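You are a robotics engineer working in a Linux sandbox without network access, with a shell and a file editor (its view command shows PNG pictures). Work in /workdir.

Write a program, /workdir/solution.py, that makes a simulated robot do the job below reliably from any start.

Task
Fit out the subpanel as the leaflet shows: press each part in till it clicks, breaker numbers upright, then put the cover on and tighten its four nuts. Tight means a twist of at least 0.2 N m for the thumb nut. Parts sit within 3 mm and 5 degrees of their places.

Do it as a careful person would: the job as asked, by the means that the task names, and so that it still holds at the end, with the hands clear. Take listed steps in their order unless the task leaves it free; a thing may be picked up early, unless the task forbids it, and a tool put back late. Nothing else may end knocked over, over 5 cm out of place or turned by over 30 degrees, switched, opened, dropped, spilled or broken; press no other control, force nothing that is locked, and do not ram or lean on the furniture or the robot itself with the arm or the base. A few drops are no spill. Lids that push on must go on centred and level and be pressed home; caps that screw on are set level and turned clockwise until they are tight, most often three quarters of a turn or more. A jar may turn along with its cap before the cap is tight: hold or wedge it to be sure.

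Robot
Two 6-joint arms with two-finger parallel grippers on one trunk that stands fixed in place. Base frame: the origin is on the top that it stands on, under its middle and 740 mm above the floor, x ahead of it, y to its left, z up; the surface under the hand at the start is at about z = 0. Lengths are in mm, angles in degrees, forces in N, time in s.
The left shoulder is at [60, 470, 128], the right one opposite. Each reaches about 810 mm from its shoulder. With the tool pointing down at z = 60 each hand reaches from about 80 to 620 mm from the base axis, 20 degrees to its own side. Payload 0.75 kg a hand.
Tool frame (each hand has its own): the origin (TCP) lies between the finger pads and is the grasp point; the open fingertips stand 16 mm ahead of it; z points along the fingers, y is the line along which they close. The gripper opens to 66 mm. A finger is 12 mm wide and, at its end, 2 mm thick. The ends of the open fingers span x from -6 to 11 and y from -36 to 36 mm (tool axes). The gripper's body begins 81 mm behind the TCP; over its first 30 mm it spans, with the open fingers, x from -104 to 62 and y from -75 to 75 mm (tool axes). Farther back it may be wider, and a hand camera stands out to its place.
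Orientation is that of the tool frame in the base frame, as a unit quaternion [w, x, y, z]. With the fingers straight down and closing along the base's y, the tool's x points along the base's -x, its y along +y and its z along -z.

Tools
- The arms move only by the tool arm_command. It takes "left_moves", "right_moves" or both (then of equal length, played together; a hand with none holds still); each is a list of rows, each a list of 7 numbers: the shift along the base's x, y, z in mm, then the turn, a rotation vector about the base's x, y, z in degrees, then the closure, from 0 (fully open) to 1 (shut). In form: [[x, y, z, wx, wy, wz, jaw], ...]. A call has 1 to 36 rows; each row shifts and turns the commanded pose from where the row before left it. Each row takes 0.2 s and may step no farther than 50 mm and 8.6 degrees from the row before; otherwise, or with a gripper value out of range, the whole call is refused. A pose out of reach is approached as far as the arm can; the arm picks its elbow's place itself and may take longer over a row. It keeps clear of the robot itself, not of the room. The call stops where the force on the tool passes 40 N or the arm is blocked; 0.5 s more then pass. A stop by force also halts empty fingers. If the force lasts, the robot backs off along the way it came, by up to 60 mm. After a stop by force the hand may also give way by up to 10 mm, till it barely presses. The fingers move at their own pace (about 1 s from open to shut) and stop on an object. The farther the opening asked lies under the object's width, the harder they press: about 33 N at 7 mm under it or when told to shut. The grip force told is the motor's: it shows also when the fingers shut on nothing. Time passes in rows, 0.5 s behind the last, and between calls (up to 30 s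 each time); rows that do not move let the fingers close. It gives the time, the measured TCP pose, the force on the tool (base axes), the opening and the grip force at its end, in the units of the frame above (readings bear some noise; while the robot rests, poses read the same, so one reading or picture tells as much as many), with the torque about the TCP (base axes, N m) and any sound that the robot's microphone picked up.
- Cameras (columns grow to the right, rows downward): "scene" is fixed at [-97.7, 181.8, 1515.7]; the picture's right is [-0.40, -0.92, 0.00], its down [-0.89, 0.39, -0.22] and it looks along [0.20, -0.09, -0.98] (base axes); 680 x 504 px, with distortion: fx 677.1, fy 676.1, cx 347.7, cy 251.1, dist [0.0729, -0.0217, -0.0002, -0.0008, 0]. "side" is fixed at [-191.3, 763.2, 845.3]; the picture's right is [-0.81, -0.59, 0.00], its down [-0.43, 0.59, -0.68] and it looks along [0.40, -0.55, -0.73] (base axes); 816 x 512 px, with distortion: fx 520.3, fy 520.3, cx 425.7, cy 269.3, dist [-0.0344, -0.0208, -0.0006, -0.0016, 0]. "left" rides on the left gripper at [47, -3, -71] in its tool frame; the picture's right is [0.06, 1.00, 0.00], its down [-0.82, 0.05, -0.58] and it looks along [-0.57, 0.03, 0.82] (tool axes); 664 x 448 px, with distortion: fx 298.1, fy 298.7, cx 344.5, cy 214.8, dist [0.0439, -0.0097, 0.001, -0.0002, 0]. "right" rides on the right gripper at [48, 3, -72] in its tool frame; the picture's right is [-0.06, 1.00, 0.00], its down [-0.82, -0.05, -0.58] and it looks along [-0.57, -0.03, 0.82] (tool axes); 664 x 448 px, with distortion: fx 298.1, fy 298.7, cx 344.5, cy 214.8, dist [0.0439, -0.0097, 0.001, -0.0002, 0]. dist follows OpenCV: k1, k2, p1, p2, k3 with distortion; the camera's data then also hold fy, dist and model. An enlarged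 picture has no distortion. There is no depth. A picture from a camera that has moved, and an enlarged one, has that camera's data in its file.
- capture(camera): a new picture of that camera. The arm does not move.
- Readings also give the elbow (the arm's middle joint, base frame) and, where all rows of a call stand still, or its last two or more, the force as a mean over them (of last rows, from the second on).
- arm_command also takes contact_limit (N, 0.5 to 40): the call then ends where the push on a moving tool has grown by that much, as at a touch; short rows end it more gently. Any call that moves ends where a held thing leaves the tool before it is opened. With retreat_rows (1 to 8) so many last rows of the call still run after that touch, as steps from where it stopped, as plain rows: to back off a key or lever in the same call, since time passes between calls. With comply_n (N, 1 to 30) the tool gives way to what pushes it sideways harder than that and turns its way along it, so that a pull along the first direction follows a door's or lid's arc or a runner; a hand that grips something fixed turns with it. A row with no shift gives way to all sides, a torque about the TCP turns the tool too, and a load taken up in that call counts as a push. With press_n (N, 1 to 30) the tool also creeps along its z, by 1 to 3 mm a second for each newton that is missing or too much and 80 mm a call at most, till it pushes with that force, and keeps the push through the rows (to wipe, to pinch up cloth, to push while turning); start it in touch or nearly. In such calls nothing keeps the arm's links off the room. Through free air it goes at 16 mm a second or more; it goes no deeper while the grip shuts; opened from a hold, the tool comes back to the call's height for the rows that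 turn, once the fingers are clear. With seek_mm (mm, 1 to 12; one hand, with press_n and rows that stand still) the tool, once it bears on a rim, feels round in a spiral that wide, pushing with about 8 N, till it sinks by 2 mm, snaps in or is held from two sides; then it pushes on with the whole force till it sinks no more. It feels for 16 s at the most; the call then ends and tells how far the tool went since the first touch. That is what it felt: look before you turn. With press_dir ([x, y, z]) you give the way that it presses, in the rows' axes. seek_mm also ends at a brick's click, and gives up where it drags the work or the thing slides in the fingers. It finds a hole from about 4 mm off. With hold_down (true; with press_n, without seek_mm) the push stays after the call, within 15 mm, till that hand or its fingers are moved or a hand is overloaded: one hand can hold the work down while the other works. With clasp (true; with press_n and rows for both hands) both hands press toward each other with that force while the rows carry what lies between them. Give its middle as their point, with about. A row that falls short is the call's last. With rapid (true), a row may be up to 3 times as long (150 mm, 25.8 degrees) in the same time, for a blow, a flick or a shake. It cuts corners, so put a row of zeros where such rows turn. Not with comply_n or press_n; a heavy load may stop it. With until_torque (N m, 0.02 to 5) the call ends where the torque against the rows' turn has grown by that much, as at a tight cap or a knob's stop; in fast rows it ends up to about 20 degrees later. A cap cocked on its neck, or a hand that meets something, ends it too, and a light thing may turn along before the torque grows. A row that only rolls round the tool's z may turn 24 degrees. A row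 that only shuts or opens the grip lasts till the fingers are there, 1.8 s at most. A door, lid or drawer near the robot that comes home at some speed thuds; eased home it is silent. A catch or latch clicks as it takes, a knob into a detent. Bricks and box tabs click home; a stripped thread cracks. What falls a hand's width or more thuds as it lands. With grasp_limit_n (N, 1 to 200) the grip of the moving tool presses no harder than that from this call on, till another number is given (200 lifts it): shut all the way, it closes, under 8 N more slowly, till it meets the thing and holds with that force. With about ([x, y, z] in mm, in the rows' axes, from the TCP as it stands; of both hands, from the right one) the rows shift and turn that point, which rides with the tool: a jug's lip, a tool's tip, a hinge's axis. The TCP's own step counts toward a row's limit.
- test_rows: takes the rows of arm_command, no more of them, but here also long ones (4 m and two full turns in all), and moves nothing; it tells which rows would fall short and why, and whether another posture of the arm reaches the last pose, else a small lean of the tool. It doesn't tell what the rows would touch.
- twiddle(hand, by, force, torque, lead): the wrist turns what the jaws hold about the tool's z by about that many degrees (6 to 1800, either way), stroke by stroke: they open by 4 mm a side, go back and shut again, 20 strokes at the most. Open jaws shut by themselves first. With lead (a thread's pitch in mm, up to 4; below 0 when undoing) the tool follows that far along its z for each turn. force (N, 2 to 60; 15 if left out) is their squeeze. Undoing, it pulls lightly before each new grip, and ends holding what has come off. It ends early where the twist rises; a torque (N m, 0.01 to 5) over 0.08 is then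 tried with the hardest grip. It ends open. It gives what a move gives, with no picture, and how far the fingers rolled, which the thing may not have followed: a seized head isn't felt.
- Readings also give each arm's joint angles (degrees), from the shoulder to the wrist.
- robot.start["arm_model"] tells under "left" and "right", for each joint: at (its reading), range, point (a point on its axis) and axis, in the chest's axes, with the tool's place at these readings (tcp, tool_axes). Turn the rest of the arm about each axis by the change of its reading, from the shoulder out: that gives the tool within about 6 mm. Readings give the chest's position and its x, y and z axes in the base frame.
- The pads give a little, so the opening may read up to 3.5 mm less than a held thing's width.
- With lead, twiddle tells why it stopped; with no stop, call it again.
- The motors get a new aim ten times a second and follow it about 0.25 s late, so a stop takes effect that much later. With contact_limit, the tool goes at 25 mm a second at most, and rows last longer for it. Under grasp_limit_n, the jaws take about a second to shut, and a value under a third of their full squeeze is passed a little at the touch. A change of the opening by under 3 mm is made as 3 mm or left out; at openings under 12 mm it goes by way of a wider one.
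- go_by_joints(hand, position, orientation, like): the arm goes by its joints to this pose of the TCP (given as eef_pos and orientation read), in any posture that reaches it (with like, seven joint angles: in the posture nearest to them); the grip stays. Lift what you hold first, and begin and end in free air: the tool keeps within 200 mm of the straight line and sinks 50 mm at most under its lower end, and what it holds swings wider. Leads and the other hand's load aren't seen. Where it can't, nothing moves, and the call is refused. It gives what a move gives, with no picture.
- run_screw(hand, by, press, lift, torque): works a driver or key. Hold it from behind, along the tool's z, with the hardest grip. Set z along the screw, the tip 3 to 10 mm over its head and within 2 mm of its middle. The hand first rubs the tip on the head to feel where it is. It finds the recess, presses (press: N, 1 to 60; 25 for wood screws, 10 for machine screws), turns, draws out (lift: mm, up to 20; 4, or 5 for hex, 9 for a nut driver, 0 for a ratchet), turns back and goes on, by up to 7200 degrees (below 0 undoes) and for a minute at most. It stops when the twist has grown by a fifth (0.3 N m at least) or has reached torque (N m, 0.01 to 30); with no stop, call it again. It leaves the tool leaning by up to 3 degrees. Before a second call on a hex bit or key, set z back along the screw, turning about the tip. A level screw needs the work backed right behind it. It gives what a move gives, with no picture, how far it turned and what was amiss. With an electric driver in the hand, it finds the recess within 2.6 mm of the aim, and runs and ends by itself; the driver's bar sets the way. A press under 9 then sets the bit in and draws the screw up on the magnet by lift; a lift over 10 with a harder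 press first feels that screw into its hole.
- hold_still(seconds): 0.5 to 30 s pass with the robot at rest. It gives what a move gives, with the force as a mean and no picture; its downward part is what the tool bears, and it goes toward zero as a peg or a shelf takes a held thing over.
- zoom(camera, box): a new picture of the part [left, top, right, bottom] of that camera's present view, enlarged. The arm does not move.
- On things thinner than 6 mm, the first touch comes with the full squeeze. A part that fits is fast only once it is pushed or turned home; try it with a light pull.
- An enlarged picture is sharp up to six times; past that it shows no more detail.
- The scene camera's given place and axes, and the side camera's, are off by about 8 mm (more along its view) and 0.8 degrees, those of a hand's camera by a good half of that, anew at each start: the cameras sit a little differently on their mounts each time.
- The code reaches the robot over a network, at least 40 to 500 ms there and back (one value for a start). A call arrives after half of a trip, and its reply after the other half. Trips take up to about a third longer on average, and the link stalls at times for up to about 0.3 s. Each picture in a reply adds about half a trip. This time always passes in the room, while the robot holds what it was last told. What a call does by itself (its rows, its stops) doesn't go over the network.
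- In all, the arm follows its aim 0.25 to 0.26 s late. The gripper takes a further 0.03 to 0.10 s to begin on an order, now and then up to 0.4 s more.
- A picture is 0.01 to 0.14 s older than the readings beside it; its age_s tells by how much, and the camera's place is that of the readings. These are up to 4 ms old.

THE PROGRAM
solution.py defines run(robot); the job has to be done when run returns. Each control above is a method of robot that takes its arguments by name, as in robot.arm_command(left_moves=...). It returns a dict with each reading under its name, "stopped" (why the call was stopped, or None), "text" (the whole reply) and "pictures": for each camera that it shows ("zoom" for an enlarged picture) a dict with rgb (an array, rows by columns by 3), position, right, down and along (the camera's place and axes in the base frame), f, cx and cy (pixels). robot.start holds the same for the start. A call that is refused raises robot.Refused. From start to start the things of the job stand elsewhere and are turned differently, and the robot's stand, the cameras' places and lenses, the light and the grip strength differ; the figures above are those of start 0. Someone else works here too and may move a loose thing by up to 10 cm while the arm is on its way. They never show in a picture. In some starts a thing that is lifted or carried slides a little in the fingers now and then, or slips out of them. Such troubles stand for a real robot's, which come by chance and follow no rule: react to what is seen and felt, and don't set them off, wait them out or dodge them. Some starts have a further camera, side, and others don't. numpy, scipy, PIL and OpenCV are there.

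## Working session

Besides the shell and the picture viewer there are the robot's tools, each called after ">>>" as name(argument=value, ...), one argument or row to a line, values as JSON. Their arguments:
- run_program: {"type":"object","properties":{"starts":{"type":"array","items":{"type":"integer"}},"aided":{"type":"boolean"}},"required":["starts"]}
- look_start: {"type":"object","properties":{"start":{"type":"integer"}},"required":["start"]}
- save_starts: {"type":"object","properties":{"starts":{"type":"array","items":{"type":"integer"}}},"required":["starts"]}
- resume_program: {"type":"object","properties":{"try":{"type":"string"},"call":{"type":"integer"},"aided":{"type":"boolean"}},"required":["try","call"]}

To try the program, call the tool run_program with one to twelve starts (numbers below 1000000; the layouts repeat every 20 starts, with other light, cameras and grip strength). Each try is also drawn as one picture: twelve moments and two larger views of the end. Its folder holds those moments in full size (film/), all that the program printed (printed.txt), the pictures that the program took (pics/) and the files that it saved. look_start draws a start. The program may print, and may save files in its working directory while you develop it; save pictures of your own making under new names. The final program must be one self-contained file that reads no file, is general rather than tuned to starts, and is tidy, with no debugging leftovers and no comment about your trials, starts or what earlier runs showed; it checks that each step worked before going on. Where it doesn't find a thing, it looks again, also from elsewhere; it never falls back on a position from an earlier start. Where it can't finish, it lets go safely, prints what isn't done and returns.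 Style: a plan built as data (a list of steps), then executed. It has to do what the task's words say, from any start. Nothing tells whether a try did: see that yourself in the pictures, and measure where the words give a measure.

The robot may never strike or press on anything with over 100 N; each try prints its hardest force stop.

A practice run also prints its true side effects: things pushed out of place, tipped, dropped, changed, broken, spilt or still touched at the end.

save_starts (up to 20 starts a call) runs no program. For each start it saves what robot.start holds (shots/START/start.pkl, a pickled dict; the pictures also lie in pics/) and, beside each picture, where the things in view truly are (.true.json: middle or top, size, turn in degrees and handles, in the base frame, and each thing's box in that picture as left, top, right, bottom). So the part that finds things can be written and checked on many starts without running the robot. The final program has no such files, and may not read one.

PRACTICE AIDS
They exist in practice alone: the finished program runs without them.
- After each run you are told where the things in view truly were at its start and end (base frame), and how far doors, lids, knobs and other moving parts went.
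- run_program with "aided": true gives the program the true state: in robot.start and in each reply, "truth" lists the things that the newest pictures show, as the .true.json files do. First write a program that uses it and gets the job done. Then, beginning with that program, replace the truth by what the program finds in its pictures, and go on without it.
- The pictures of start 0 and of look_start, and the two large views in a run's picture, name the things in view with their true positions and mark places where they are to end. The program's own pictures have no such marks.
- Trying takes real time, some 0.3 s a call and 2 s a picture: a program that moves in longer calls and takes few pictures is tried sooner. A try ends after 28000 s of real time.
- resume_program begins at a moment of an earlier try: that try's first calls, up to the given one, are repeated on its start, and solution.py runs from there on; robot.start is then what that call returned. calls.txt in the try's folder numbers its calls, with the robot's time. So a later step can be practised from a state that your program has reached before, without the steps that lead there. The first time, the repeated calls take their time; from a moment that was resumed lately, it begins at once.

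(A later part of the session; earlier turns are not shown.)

>>> run_program(
  starts=[0,1,3,6,9,12,14,17],
  aided=true,
)

```text
start 0: the program crashed; ended at 2487 s after 907 calls; force stops 0; side effects: none; picture: runs/033_start0/film.png
truly, at the start (base frame, mm): panel cover middle [297.0, 490.0, 13.0], turned -90.0 degrees; cable bushing middle [503.0, -80.0, 11.0], turned -121.0 degrees; cable bushing middle [361.0, -99.0, 11.0], turned -86.0 degrees; cable bushing middle [444.0, -204.0, 11.0], turned -82.0 degrees; neutral bar middle [180.0, -375.0, 13.0], turned 20.0 degrees; ground bar middle [294.0, -378.0, 13.0], turned -28.0 degrees; lug cover middle [497.0, -261.0, 12.0], turned -84.0 degrees; lug cover middle [439.0, -294.0, 12.0], turned -85.0 degrees; double breaker middle [318.0, -277.0, 35.0], turned -88.0 degrees; red breaker middle [94.0, -226.0, 35.0], turned -56.0 degrees; blue breaker middle [331.0, -182.0, 35.0], turned -100.0 degrees; yellow breaker middle [154.0, -110.0, 35.0], turned -84.0 degrees; red breaker middle [209.0, -271.0, 35.0], turned -71.0 degrees; red breaker middle [195.0, -182.0, 35.0], turned -119.0 degrees; blue breaker middle [282.0, -114.0, 35.0], turned -90.0 degrees; thumb nut middle [459.0, 332.0, 8.0], turned -85.0 degrees
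truly, at the end (base frame, mm): panel cover middle [297.0, 490.0, 13.0], turned -90.0 degrees; cable bushing middle [503.0, -81.0, 11.0], turned -124.0 degrees; cable bushing middle [361.0, -99.0, 11.0], turned -86.0 degrees; cable bushing middle [208.0, 100.0, 16.0], turned 133.0 degrees; neutral bar middle [366.0, 186.0, 27.0], turned 90.0 degrees; ground bar middle [323.0, -217.0, 13.0], turned 22.0 degrees; lug cover middle [366.0, 79.0, 26.0], turned 119.0 degrees; lug cover middle [366.0, 121.0, 26.0], turned 43.0 degrees; double breaker middle [285.0, 179.0, 55.0], turned -89.0 degrees; red breaker middle [94.0, -226.0, 35.0], turned -56.0 degrees; blue breaker middle [331.0, -182.0, 35.0], turned -99.0 degrees; yellow breaker middle [154.0, -110.0, 35.0], turned -84.0 degrees; red breaker middle [209.0, -271.0, 35.0], turned -71.0 degrees; red breaker middle [-16.0, 110.0, 13.0], turned 87.0 degrees; blue breaker middle [282.0, -114.0, 35.0], turned -90.0 degrees; thumb nut middle [459.0, 332.0, 8.0], turned -85.0 degrees
r as the arm can: row 1 (row 1: the arm would meet the robot's body; short by 40.0 mm and 4.0 degrees)
blue breaker in slot 4: left hand out of reach, approached as far as the arm can: row 1 (row 1: the arm would meet the robot's body; short by 42.0 mm and 4.0 degrees)
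GAVE UP blue breaker in slot 4
yellow breaker in slot 5: left hand out of reach, approached as far as the arm can: row 1 (row 1: the arm would meet the robot's body; short by 37.0 mm and 4.0 degrees)
yellow breaker in slot 5: left hand out of reach, approached as far as the arm can: row 1 (row 1: the arm would meet the robot's body; short by 37.0 mm and 4.0 degrees)
yellow breaker in slot 5: left hand out of reach, approached as far as the arm can: row 1 (row 1: the arm would meet the robot's body; short by 35.0 mm and 4.0 degrees)
yellow breaker in slot 5: left hand out of reach, approached as far as the arm can: row 1 (row 1: the arm would meet the robot's body; short by 41.0 mm and 4.0 degrees)
yellow breaker in slot 5: left hand out of reach, approached as far as the arm can: row 2 (row 2: the arm would meet the robot's body; short by 13.0 mm and 2.0 degrees)
while letting go: the left arm refuses: it found no way there; nothing moved
while letting go: the left arm refuses: it found no way there; nothing moved
while letting go: the left arm refuses: it found no way there; nothing moved
GAVE UP yellow breaker in slot 5
Traceback (most recent call last):
  File "solution.py", line 6, in run
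    main.steps(main.ready(robot),1,11,skip=(2,))
    ~~~~~~~~~~^^^^^^^^^^^^^^^^^^^^^^^^^^^^^^^^^^
  File "/workdir/dev/main.py", line 22, in steps
    for arm in job.arms: job.park(arm)
                         ~~~~~~~~^^^^^
  File "/workdir/dev/sol.py", line 1512, in park
    arm.travel(spot @ DOWN, 280)
    ~~~~~~~~~~^^^^^^^^^^^^^^^^^^
  File "/workdir/dev/sol.py", line 1140, in travel
    self.follow(path + [last] + (self.line(above, goal) if goal[2, 3] < height else []))
    ~~~~~~~~~~~^^^^^^^^^^^^^^^^^^^^^^^^^^^^^^^^^^^^^^^^^^^^^^^^^^^^^^^^^^^^^^^^^^^^^^^^^
  File "/workdir/dev/sol.py", line 1105, in follow
    raise Failed(stopped)
sol.Failed: left hand out of reach, approached as far as the arm can: row 1 (row 1: the arm would meet the robot's body; short by 42.0 mm and 3.0 degrees)

start 1: the program ran to its end; ended at 11476 s after 2697 calls; force stops 0; side effects: none; picture: runs/033_start1/film.png
truly, at the start (base frame, mm): panel cover middle [262.0, 230.0, 13.0], turned -113.0 degrees; cable bushing middle [505.0, -328.0, 11.0], turned -85.0 degrees; cable bushing middle [508.0, -384.0, 11.0], turned -105.0 degrees; cable bushing middle [506.0, -480.0, 11.0], turned -95.0 degrees; neutral bar middle [254.0, -615.0, 13.0], turned -35.0 degrees; ground bar middle [346.0, -613.0, 13.0], turned -23.0 degrees; lug cover middle [554.0, -539.0, 12.0], turned -82.0 degrees; lug cover middle [554.0, -597.0, 12.0], turned -119.0 degrees; double breaker middle [360.0, -515.0, 35.0], turned -101.0 degrees; red breaker middle [231.0, -538.0, 35.0], turned -85.0 degrees; blue breaker middle [384.0, -428.0, 35.0], turned -97.0 degrees; yellow breaker middle [195.0, -364.0, 35.0], turned -80.0 degrees; red breaker middle [232.0, -465.0, 35.0],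 turned -81.0 degrees; red breaker middle [275.0, -416.0, 35.0], turned -91.0 degrees; blue breaker middle [346.0, -366.0, 35.0], turned -87.0 degrees; thumb nut middle [521.0, 18.0, 8.0], turned -65.0 degrees
truly, at the end (base frame, mm): panel cover middle [262.0, 230.0, 13.0], turned -113.0 degrees; cable bushing middle [505.0, -328.0, 11.0], turned -85.0 degrees; cable bushing middle [335.0, -337.0, 11.0], turned 66.0 degrees; cable bushing middle [258.0, -150.0, 16.0], turned -129.0 degrees; neutral bar middle [416.0, -64.0, 27.0], turned 90.0 degrees; ground bar middle [416.0, -236.0, 27.0], turned -90.0 degrees; lug cover middle [416.0, -129.0, 26.0], turned -95.0 degrees; lug cover middle [416.0, -171.0, 26.0], turned -162.0 degrees; double breaker middle [335.0, -71.0, 55.0], turned -89.0 degrees; red breaker middle [231.0, -538.0, 35.0], turned -85.0 degrees; blue breaker middle [384.0, -429.0, 35.0], turned -96.0 degrees; yellow breaker middle [255.0, -222.0, 46.0], turned 3.0 degrees; red breaker middle [335.0, -110.0, 55.0], turned -89.0 degrees; red breaker middle [143.0, -242.0, 35.0], turned 29.0 degrees; blue breaker middle [335.0, -137.0, 55.0], turned -90.0 degrees; thumb nut middle [521.0, 18.0, 8.0], turned -65.0 degrees
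bushing 2: the fingers missed the bushing
bushing 2: dropped on purpose
neutral bar: dropped on purpose
ground bar: dropped on purpose
lug cover 1: dropped on purpose
lug cover 2: dropped on purpose
main breaker in slots 1 and 2: dropped on purpose
main breaker in slots 1 and 2: no double breaker in sight
main breaker in slots 1 and 2: no double breaker in sight
main breaker in slots 1 and 2: no double breaker in sight
red breaker in slot 3: dropped on purpose
red breaker in slot 3: the red breaker is not where it was
blue breaker in slot 4: dropped on purpose
yellow breaker in slot 5: dropped on purpose
yellow breaker in slot 5: no yellow breaker in sight
yellow breaker in slot 5: no yellow breaker in sight
yellow breaker in slot 5: no yellow breaker in sight
yellow breaker in slot 5: the yellow breaker is not where it was
GAVE UP yellow breaker in slot 5
DONE

start 3: the program ran to its end; ended at 3153 s after 1174 calls; force stops 0; side effects: none; picture: runs/033_start3/film.png
truly, at the start (base frame, mm): panel cover middle [326.0, 487.0, 13.0], turned -96.0 degrees; cable bushing middle [533.0, -53.0, 11.0], turned -86.0 degrees; cable bushing middle [523.0, -178.0, 11.0], turned -107.0 degrees; cable bushing middle [465.0, -191.0, 11.0], turned -81.0 degrees; neutral bar middle [349.0, -390.0, 13.0], turned -35.0 degrees; ground bar middle [278.0, -312.0, 13.0], turned 8.0 degrees; lug cover middle [593.0, -239.0, 12.0], turned -59.0 degrees; lug cover middle [561.0, -293.0, 12.0], turned -111.0 degrees; double breaker middle [379.0, -252.0, 35.0], turned -104.0 degrees; red breaker middle [129.0, -241.0, 35.0], turned -96.0 degrees; blue breaker middle [385.0, -173.0, 35.0], turned -84.0 degrees; yellow breaker middle [136.0, 0.0, 35.0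], turned -88.0 degrees; red breaker middle [271.0, -91.0, 35.0], turned -91.0 degrees; red breaker middle [261.0, -176.0, 35.0], turned -75.0 degrees; blue breaker middle [377.0, -113.0, 35.0], turned -86.0 degrees; thumb nut middle [542.0, 311.0, 8.0], turned -90.0 degrees
truly, at the end (base frame, mm): panel cover middle [326.0, 487.0, 13.0], turned -96.0 degrees; cable bushing middle [533.0, -53.0, 11.0], turned -86.0 degrees; cable bushing middle [523.0, -178.0, 11.0], turned -107.0 degrees; cable bushing middle [392.0, -85.0, 15.0], turned 143.0 degrees; neutral bar middle [416.0, 186.0, 27.0], turned -90.0 degrees; ground bar middle [347.0, -90.0, 9.0], turned 10.0 degrees; lug cover middle [416.0, 79.0, 26.0], turned -91.0 degrees; lug cover middle [416.0, 121.0, 26.0], turned 80.0 degrees; double breaker middle [27.0, -79.0, 38.0], turned 92.0 degrees; red breaker middle [335.0, 140.0, 55.0], turned -90.0 degrees; blue breaker middle [335.0, 113.0, 55.0], turned -90.0 degrees; yellow breaker middle [335.0, 87.0, 55.0], turned -90.0 degrees; red breaker middle [350.0, -347.0, 35.0], turned 151.0 degrees; red breaker middle [262.0, -182.0, 35.0], turned -88.0 degrees; blue breaker middle [381.0, -116.0, 35.0], turned -78.0 degrees; thumb nut middle [542.0, 311.0, 8.0], turned -90.0 degrees
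bushing 2: dropped on purpose
bushing 2: the fingers can't get at the bushing
bushing 2: the fingers can't get at the bushing
bushing 2: the fingers can't get at the bushing
bushing 2: the fingers can't get at the bushing
GAVE UP bushing 2
neutral bar: dropped on purpose
ground bar: dropped on purpose
ground bar: the fingers can't get at the ground bar
ground bar: the fingers can't get at the ground bar
ground bar: the fingers can't get at the ground bar
ground bar: the fingers can't get at the ground bar
GAVE UP ground bar
lug cover 1: dropped on purpose
lug cover 2: dropped on purpose
main breaker in slots 1 and 2: dropped on purpose
main breaker in slots 1 and 2: the fingers can't get at the double breaker
main breaker in slots 1 and 2: the fingers can't get at the double breaker
main breaker in slots 1 and 2: the fingers can't get at the double breaker
main breaker in slots 1 and 2: the fingers can't get at the double breaker
GAVE UP main breaker in slots 1 and 2
red breaker in slot 3: dropped on purpose
blue breaker in slot 4: dropped on purpose
yellow breaker in slot 5: dropped on purpose
DONE

start 6: the program ran to its end; ended at 2228 s after 903 calls; force stops 0; side effects: none; picture: runs/033_start6/film.png
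truly, at the start (base frame, mm): panel cover middle [313.0, 403.0, 13.0], turned -86.0 degrees; cable bushing middle [462.0, -156.0, 11.0], turned -119.0 degrees; cable bushing middle [447.0, -219.0, 11.0], turned -84.0 degrees; cable bushing middle [447.0, -273.0, 11.0], turned -82.0 degrees; neutral bar middle [229.0, -289.0, 13.0], turned -6.0 degrees; ground bar middle [252.0, -360.0, 13.0], turned -22.0 degrees; lug cover middle [572.0, -354.0, 12.0], turned -66.0 degrees; lug cover middle [513.0, -337.0, 12.0], turned -117.0 degrees; double breaker middle [366.0, -295.0, 35.0], turned -105.0 degrees; red breaker middle [148.0, -338.0, 35.0], turned -80.0 degrees; blue breaker middle [373.0, -221.0, 35.0], turned -108.0 degrees; yellow breaker middle [254.0, -164.0, 35.0], turned -108.0 degrees; red breaker middle [147.0, -224.0, 35.0], turned -67.0 degrees; red breaker middle [249.0, -242.0, 35.0], turned -98.0 degrees; blue breaker middle [383.0, -167.0, 35.0], turned -92.0 degrees; thumb nut middle [493.0, 270.0, 8.0], turned -78.0 degrees
truly, at the end (base frame, mm): panel cover middle [313.0, 403.0, 13.0], turned -86.0 degrees; cable bushing middle [258.0, 50.0, 16.0], turned 66.0 degrees; cable bushing middle [447.0, -219.0, 11.0], turned -84.0 degrees; cable bushing middle [447.0, -273.0, 11.0], turned -82.0 degrees; neutral bar middle [416.0, 136.0, 27.0], turned 90.0 degrees; ground bar middle [416.0, -36.0, 27.0], turned -90.0 degrees; lug cover middle [416.0, 71.0, 26.0], turned 49.0 degrees; lug cover middle [416.0, 29.0, 26.0], turned -45.0 degrees; double breaker middle [335.0, 129.0, 55.0], turned -90.0 degrees; red breaker middle [148.0, -338.0, 35.0], turned -80.0 degrees; blue breaker middle [373.0, -221.0, 35.0], turned -108.0 degrees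; yellow breaker middle [335.0, 37.0, 55.0], turned -91.0 degrees; red breaker middle [147.0, -224.0, 35.0], turned -67.0 degrees; red breaker middle [335.0, 90.0, 55.0], turned -90.0 degrees; blue breaker middle [335.0, 63.0, 55.0], turned -90.0 degrees; thumb nut middle [493.0, 270.0, 8.0], turned -78.0 degrees
bushing 2: dropped on purpose
neutral bar: dropped on purpose
ground bar: dropped on purpose
lug cover 1: dropped on purpose
lug cover 2: dropped on purpose
lug cover 2: the fingers missed the lug cover
lug cover 2: the fingers can't get at the lug cover
main breaker in slots 1 and 2: dropped on purpose
red breaker in slot 3: dropped on purpose
red breaker in slot 3: the right hand lost what it held
blue breaker in slot 4: dropped on purpose
yellow breaker in slot 5: dropped on purpose
DONE

start 9: the program ran to its end; ended at 3359 s after 1192 calls; force stops 1, the hardest at 42 N; side effects: none; picture: runs/033_start9/film.png
truly, at the start (base frame, mm): panel cover middle [296.0, 418.0, 13.0], turned -89.0 degrees; cable bushing middle [518.0, -169.0, 11.0], turned -63.0 degrees; cable bushing middle [460.0, -221.0, 11.0], turned -74.0 degrees; cable bushing middle [518.0, -258.0, 11.0], turned -87.0 degrees; neutral bar middle [224.0, -422.0, 13.0], turned -21.0 degrees; ground bar middle [396.0, -430.0, 13.0], turned -5.0 degrees; lug cover middle [442.0, -275.0, 12.0], turned -126.0 degrees; lug cover middle [473.0, -349.0, 12.0], turned -108.0 degrees; double breaker middle [359.0, -313.0, 35.0], turned -79.0 degrees; red breaker middle [188.0, -326.0, 35.0], turned -93.0 degrees; blue breaker middle [367.0, -219.0, 35.0], turned -81.0 degrees; yellow breaker middle [147.0, -107.0, 35.0], turned -123.0 degrees; red breaker middle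 [146.0, -210.0, 35.0], turned -97.0 degrees; red breaker middle [269.0, -200.0, 35.0], turned -80.0 degrees; blue breaker middle [315.0, -143.0, 35.0], turned -91.0 degrees; thumb nut middle [474.0, 286.0, 8.0], turned -78.0 degrees
truly, at the end (base frame, mm): panel cover middle [296.0, 418.0, 13.0], turned -89.0 degrees; cable bushing middle [478.0, -135.0, 11.0], turned -71.0 degrees; cable bushing middle [258.0, 50.0, 16.0], turned -129.0 degrees; cable bushing middle [518.0, -258.0, 11.0], turned -87.0 degrees; neutral bar middle [416.0, 136.0, 27.0], turned -90.0 degrees; ground bar middle [416.0, -36.0, 27.0], turned 90.0 degrees; lug cover middle [416.0, 29.0, 26.0], turned -160.0 degrees; lug cover middle [416.0, 71.0, 26.0], turned 169.0 degrees; double breaker middle [335.0, 129.0, 55.0], turned -90.0 degrees; red breaker middle [188.0, -326.0, 35.0], turned -93.0 degrees; blue breaker middle [335.0, 63.0, 55.0], turned -90.0 degrees; yellow breaker middle [335.0, 37.0, 55.0], turned -89.0 degrees; red breaker middle [335.0, 90.0, 55.0], turned -90.0 degrees; red breaker middle [269.0, -200.0, 35.0], turned -80.0 degrees; blue breaker middle [315.0, -143.0, 35.0], turned -91.0 degrees; thumb nut middle [474.0, 286.0, 8.0], turned -78.0 degrees
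bushing 2: dropped on purpose
bushing 2: the right hand lost what it held
neutral bar: dropped on purpose
neutral bar: something lies where the neutral bar was to be put
while letting go: something lies where the neutral bar was to be put
while letting go: something lies where the neutral bar was to be put
while letting go: something lies where the neutral bar was to be put
neutral bar: the fingers missed the neutral bar
ground bar: dropped on purpose
lug cover 1: dropped on purpose
lug cover 1: the fingers missed the lug cover
lug cover 1: the fingers missed the lug cover
lug cover 2: dropped on purpose
main breaker in slots 1 and 2: dropped on purpose
red breaker in slot 3: dropped on purpose
blue breaker in slot 4: dropped on purpose
blue breaker in slot 4: something lies where the blue breaker was to be put
yellow breaker in slot 5: dropped on purpose
DONE

start 12: the program ran to its end; ended at 12410 s after 2910 calls; force stops 0; side effects: none; picture: runs/033_start12/film.png
truly, at the start (base frame, mm): panel cover middle [319.0, 413.0, 13.0], turned -77.0 degrees; cable bushing middle [541.0, -161.0, 11.0], turned -115.0 degrees; cable bushing middle [463.0, -161.0, 11.0], turned -81.0 degrees; cable bushing middle [557.0, -224.0, 11.0], turned -85.0 degrees; neutral bar middle [226.0, -303.0, 13.0], turned 7.0 degrees; ground bar middle [265.0, -389.0, 13.0], turned 18.0 degrees; lug cover middle [512.0, -290.0, 12.0], turned -75.0 degrees; lug cover middle [457.0, -287.0, 12.0], turned -67.0 degrees; double breaker middle [366.0, -281.0, 35.0], turned -92.0 degrees; red breaker middle [136.0, -309.0, 35.0], turned -55.0 degrees; blue breaker middle [376.0, -213.0, 35.0], turned -101.0 degrees; yellow breaker middle [227.0, -149.0, 35.0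], turned -95.0 degrees; red breaker middle [123.0, -145.0, 35.0], turned -100.0 degrees; red breaker middle [269.0, -247.0, 35.0], turned -100.0 degrees; blue breaker middle [355.0, -152.0, 35.0], turned -83.0 degrees; thumb nut middle [502.0, 224.0, 8.0], turned -96.0 degrees
truly, at the end (base frame, mm): panel cover middle [319.0, 413.0, 13.0], turned -77.0 degrees; cable bushing middle [607.0, -28.0, 14.0], turned 125.0 degrees; cable bushing middle [258.0, 50.0, 16.0], turned -42.0 degrees; cable bushing middle [677.0, -177.0, 11.0], turned 176.0 degrees; neutral bar middle [416.0, 136.0, 27.0], turned 90.0 degrees; ground bar middle [416.0, -36.0, 27.0], turned -90.0 degrees; lug cover middle [416.0, 71.0, 26.0], turned 28.0 degrees; lug cover middle [416.0, 29.0, 26.0], turned -31.0 degrees; double breaker middle [264.0, 136.0, 46.0], turned -180.0 degrees; red breaker middle [335.0, 90.0, 55.0], turned -90.0 degrees; blue breaker middle [398.0, -366.0, 35.0], turned -57.0 degrees; yellow breaker middle [337.0, 36.0, 62.0], turned -91.0 degrees; red breaker middle [265.0, 15.0, 36.0], turned -94.0 degrees; red breaker middle [269.0, -248.0, 35.0], turned -99.0 degrees; blue breaker middle [335.0, 63.0, 55.0], turned -89.0 degrees; thumb nut middle [502.0, 224.0, 8.0], turned -96.0 degrees
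bushing 2: dropped on purpose
neutral bar: dropped on purpose
ground bar: dropped on purpose
lug cover 1: dropped on purpose
lug cover 1: the right hand lost what it held
lug cover 2: dropped on purpose
lug cover 2: the lug cover does not stand up
main breaker in slots 1 and 2: dropped on purpose
main breaker in slots 1 and 2: the fingers missed the double breaker
main breaker in slots 1 and 2: the fingers missed the double breaker
main breaker in slots 1 and 2: no double breaker in sight
main breaker in slots 1 and 2: no double breaker in sight
GAVE UP main breaker in slots 1 and 2
red breaker in slot 3: dropped on purpose
blue breaker in slot 4: dropped on purpose
blue breaker in slot 4: right hand out of reach, approached as far as the arm can: row 10 (row 10: the arm would meet the robot's body; short by 7.0 mm and 4.0 degrees)
blue breaker in slot 4: right hand out of reach, approached as far as the arm can: row 10 (row 10: the arm would meet the robot's body; short by 13.0 mm and 8.0 degrees)
blue breaker in slot 4: right hand out of reach, approached as far as the arm can: row 10 (row 10: the arm would meet the robot's body; short by 13.0 mm and 7.0 degrees)
yellow breaker in slot 5: dropped on purpose
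DONE

start 14: the program ran to its end; ended at 3426 s after 1323 calls; force stops 0; side effects: none; picture: runs/033_start14/film.png
truly, at the start (base frame, mm): panel cover middle [287.0, 436.0, 13.0], turned -96.0 degrees; cable bushing middle [436.0, -118.0, 11.0], turned -97.0 degrees; cable bushing middle [426.0, -189.0, 11.0], turned -72.0 degrees; cable bushing middle [421.0, -248.0, 11.0], turned -104.0 degrees; neutral bar middle [182.0, -364.0, 13.0], turned 32.0 degrees; ground bar middle [297.0, -333.0, 13.0], turned -21.0 degrees; lug cover middle [409.0, -298.0, 12.0], turned -101.0 degrees; lug cover middle [453.0, -351.0, 12.0], turned -57.0 degrees; double breaker middle [309.0, -238.0, 35.0], turned -96.0 degrees; red breaker middle [198.0, -283.0, 35.0], turned -92.0 degrees; blue breaker middle [297.0, -156.0, 35.0], turned -96.0 degrees; yellow breaker middle [203.0, -114.0, 35.0], turned -96.0 degrees; red breaker middle [89.0, -134.0, 35.0], turned -122.0 degrees; red breaker middle [203.0, -217.0, 35.0], turned -72.0 degrees; blue breaker middle [300.0, -99.0, 35.0], turned -84.0 degrees; thumb nut middle [540.0, 289.0, 8.0], turned -91.0 degrees
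truly, at the end (base frame, mm): 
bushing 2: dropped on purpose
bushing 2: the fingers can't get at the bushing
bushing 2: the fingers can't get at the bushing
bushing 2: the fingers can't get at the bushing
bushing 2: the fingers can't get at the bushing
GAVE UP bushing 2
neutral bar: the fingers missed the neutral bar
neutral bar: dropped on purpose
neutral bar: the fingers can't get at the neutral bar
ground bar: dropped on purpose
lug cover 1: dropped on purpose
lug cover 1: the fingers can't get at the lug cover
lug cover 1: the fingers can't get at the lug cover
lug cover 1: the fingers missed the lug cover
lug cover 1: the lug cover does not go into its place
GAVE UP lug cover 1
lug cover 2: dropped on purpose
lug cover 2: the fingers can't get at the lug cover
lug cover 2: the fingers can't get at the lug cover
lug cover 2: the fingers can't get at the lug cover
lug cover 2: the fingers can't get at the lug cover
GAVE UP lug cover 2
main breaker in slots 1 and 2: dropped on purpose
red breaker in slot 3: dropped on purpose
blue breaker in slot 4: dropped on purpose
yellow breaker in slot 5: dropped on purpose
yellow breaker in slot 5: the fingers missed the yellow breaker
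yellow breaker in slot 5: the fingers missed the yellow breaker
yellow breaker in slot 5: the fingers missed the yellow breaker
DONE

start 17: the program ran to its end; ended at 5466 s after 1595 calls; force stops 0; side effects: none; picture: runs/033_start17/film.png
truly, at the start (base frame, mm): panel cover middle [293.0, 484.0, 13.0], turned -84.0 degrees; cable bushing middle [404.0, -120.0, 11.0], turned -115.0 degrees; cable bushing middle [383.0, -175.0, 11.0], turned -104.0 degrees; cable bushing middle [504.0, -232.0, 11.0], turned -56.0 degrees; neutral bar middle [170.0, -316.0, 13.0], turned -3.0 degrees; ground bar middle [283.0, -326.0, 13.0], turned 15.0 degrees; lug cover middle [472.0, -313.0, 12.0], turned -98.0 degrees; lug cover middle [348.0, -318.0, 12.0], turned -125.0 degrees; double breaker middle [320.0, -250.0, 35.0], turned -92.0 degrees; red breaker middle [132.0, -272.0, 35.0], turned -98.0 degrees; blue breaker middle [309.0, -183.0, 35.0], turned -107.0 degrees; yellow breaker middle [142.0, -78.0, 35.0], turned -107.0 degrees; red breaker middle [76.0, -173.0, 35.0], turned -122.0 degrees; red breaker middle [207.0, -171.0, 35.0], turned -107.0 degrees; blue breaker middle [326.0, -106.0, 35.0], turned -88.0 degrees; thumb nut middle [456.0, 353.0, 8.0], turned -81.0 degrees
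truly, at the end (base frame, mm): panel cover middle [293.0, 484.0, 13.0], turned -84.0 degrees; cable bushing middle [404.0, -120.0, 11.0], turned -115.0 degrees; cable bushing middle [208.0, 100.0, 16.0], turned -36.0 degrees; cable bushing middle [563.0, -193.0, 11.0], turned -59.0 degrees; neutral bar middle [366.0, 186.0, 27.0], turned -90.0 degrees; ground bar middle [366.0, 14.0, 27.0], turned -90.0 degrees; lug cover middle [366.0, 121.0, 26.0], turned -67.0 degrees; lug cover middle [366.0, 79.0, 26.0], turned 39.0 degrees; double breaker middle [285.0, 180.0, 56.0], turned -90.0 degrees; red breaker middle [285.0, 140.0, 56.0], turned -90.0 degrees; blue breaker middle [209.0, 58.0, 53.0], turned -89.0 degrees; yellow breaker middle [285.0, 87.0, 55.0], turned -89.0 degrees; red breaker middle [76.0, -173.0, 35.0], turned -122.0 degrees; red breaker middle [397.0, -357.0, 35.0], turned 150.0 degrees; blue breaker middle [285.0, 113.0, 56.0], turned -89.0 degrees; thumb nut middle [456.0, 353.0, 8.0], turned -81.0 degrees
bushing 2: the fingers missed the bushing
bushing 2: dropped on purpose
neutral bar: dropped on purpose
ground bar: dropped on purpose
lug cover 1: dropped on purpose
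lug cover 2: dropped on purpose
lug cover 2: the lug cover is not where it was
main breaker in slots 1 and 2: dropped on purpose
red breaker in slot 3: dropped on purpose
blue breaker in slot 4: dropped on purpose
blue breaker in slot 4: the blue breaker is not where it was
blue breaker in slot 4: the fingers can't get at the blue breaker
yellow breaker in slot 5: dropped on purpose
yellow breaker in slot 5: the left hand lost what it held
yellow breaker in slot 5: the fingers missed the yellow breaker
yellow breaker in slot 5: the fingers missed the yellow breaker
DONE
```

```bash
cd /workdir; for s in 0 1 3 6 9 12 14 17; do echo "== $s $(grep -c GRADE runs/033_start$s/log.txt) inspections, $(grep GRADE runs/033_start$s/log.txt | grep -c True) accepted"; done; grep -h GRADE runs/033_start*/log.txt | head -5
```

```text
== 0 24 inspections, 24 accepted
== 1 148 inspections, 25 accepted
== 3 35 inspections, 34 accepted
== 6 23 inspections, 23 accepted
== 9 33 inspections, 31 accepted
== 12 164 inspections, 31 accepted
== 14 38 inspections, 37 accepted
== 17 64 inspections, 30 accepted
#85 GRADE bushing True at [190. 155.  25.] tilt 0 yaw 106 | truth (0.7, 0, 150.0) cpu 24
#106 GRADE bushing True at [476. 544.  11.] tilt 0 yaw 153 | truth (1.3, 0, 150.0) cpu 16
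#175 GRADE neutral bar True at [101.  18.   9.] tilt 90 yaw 0 | truth (1.9, 90, -25.0) cpu 35
#197 GRADE neutral bar True at [368. 305.   9.] tilt 90 yaw 1 | truth (1.4, 90, 0.0) cpu 39
#218 GRADE neutral bar True at [474. 558.  13.] tilt 0 yaw -90 | truth (1.7, 0, -180.0) cpu 23
```

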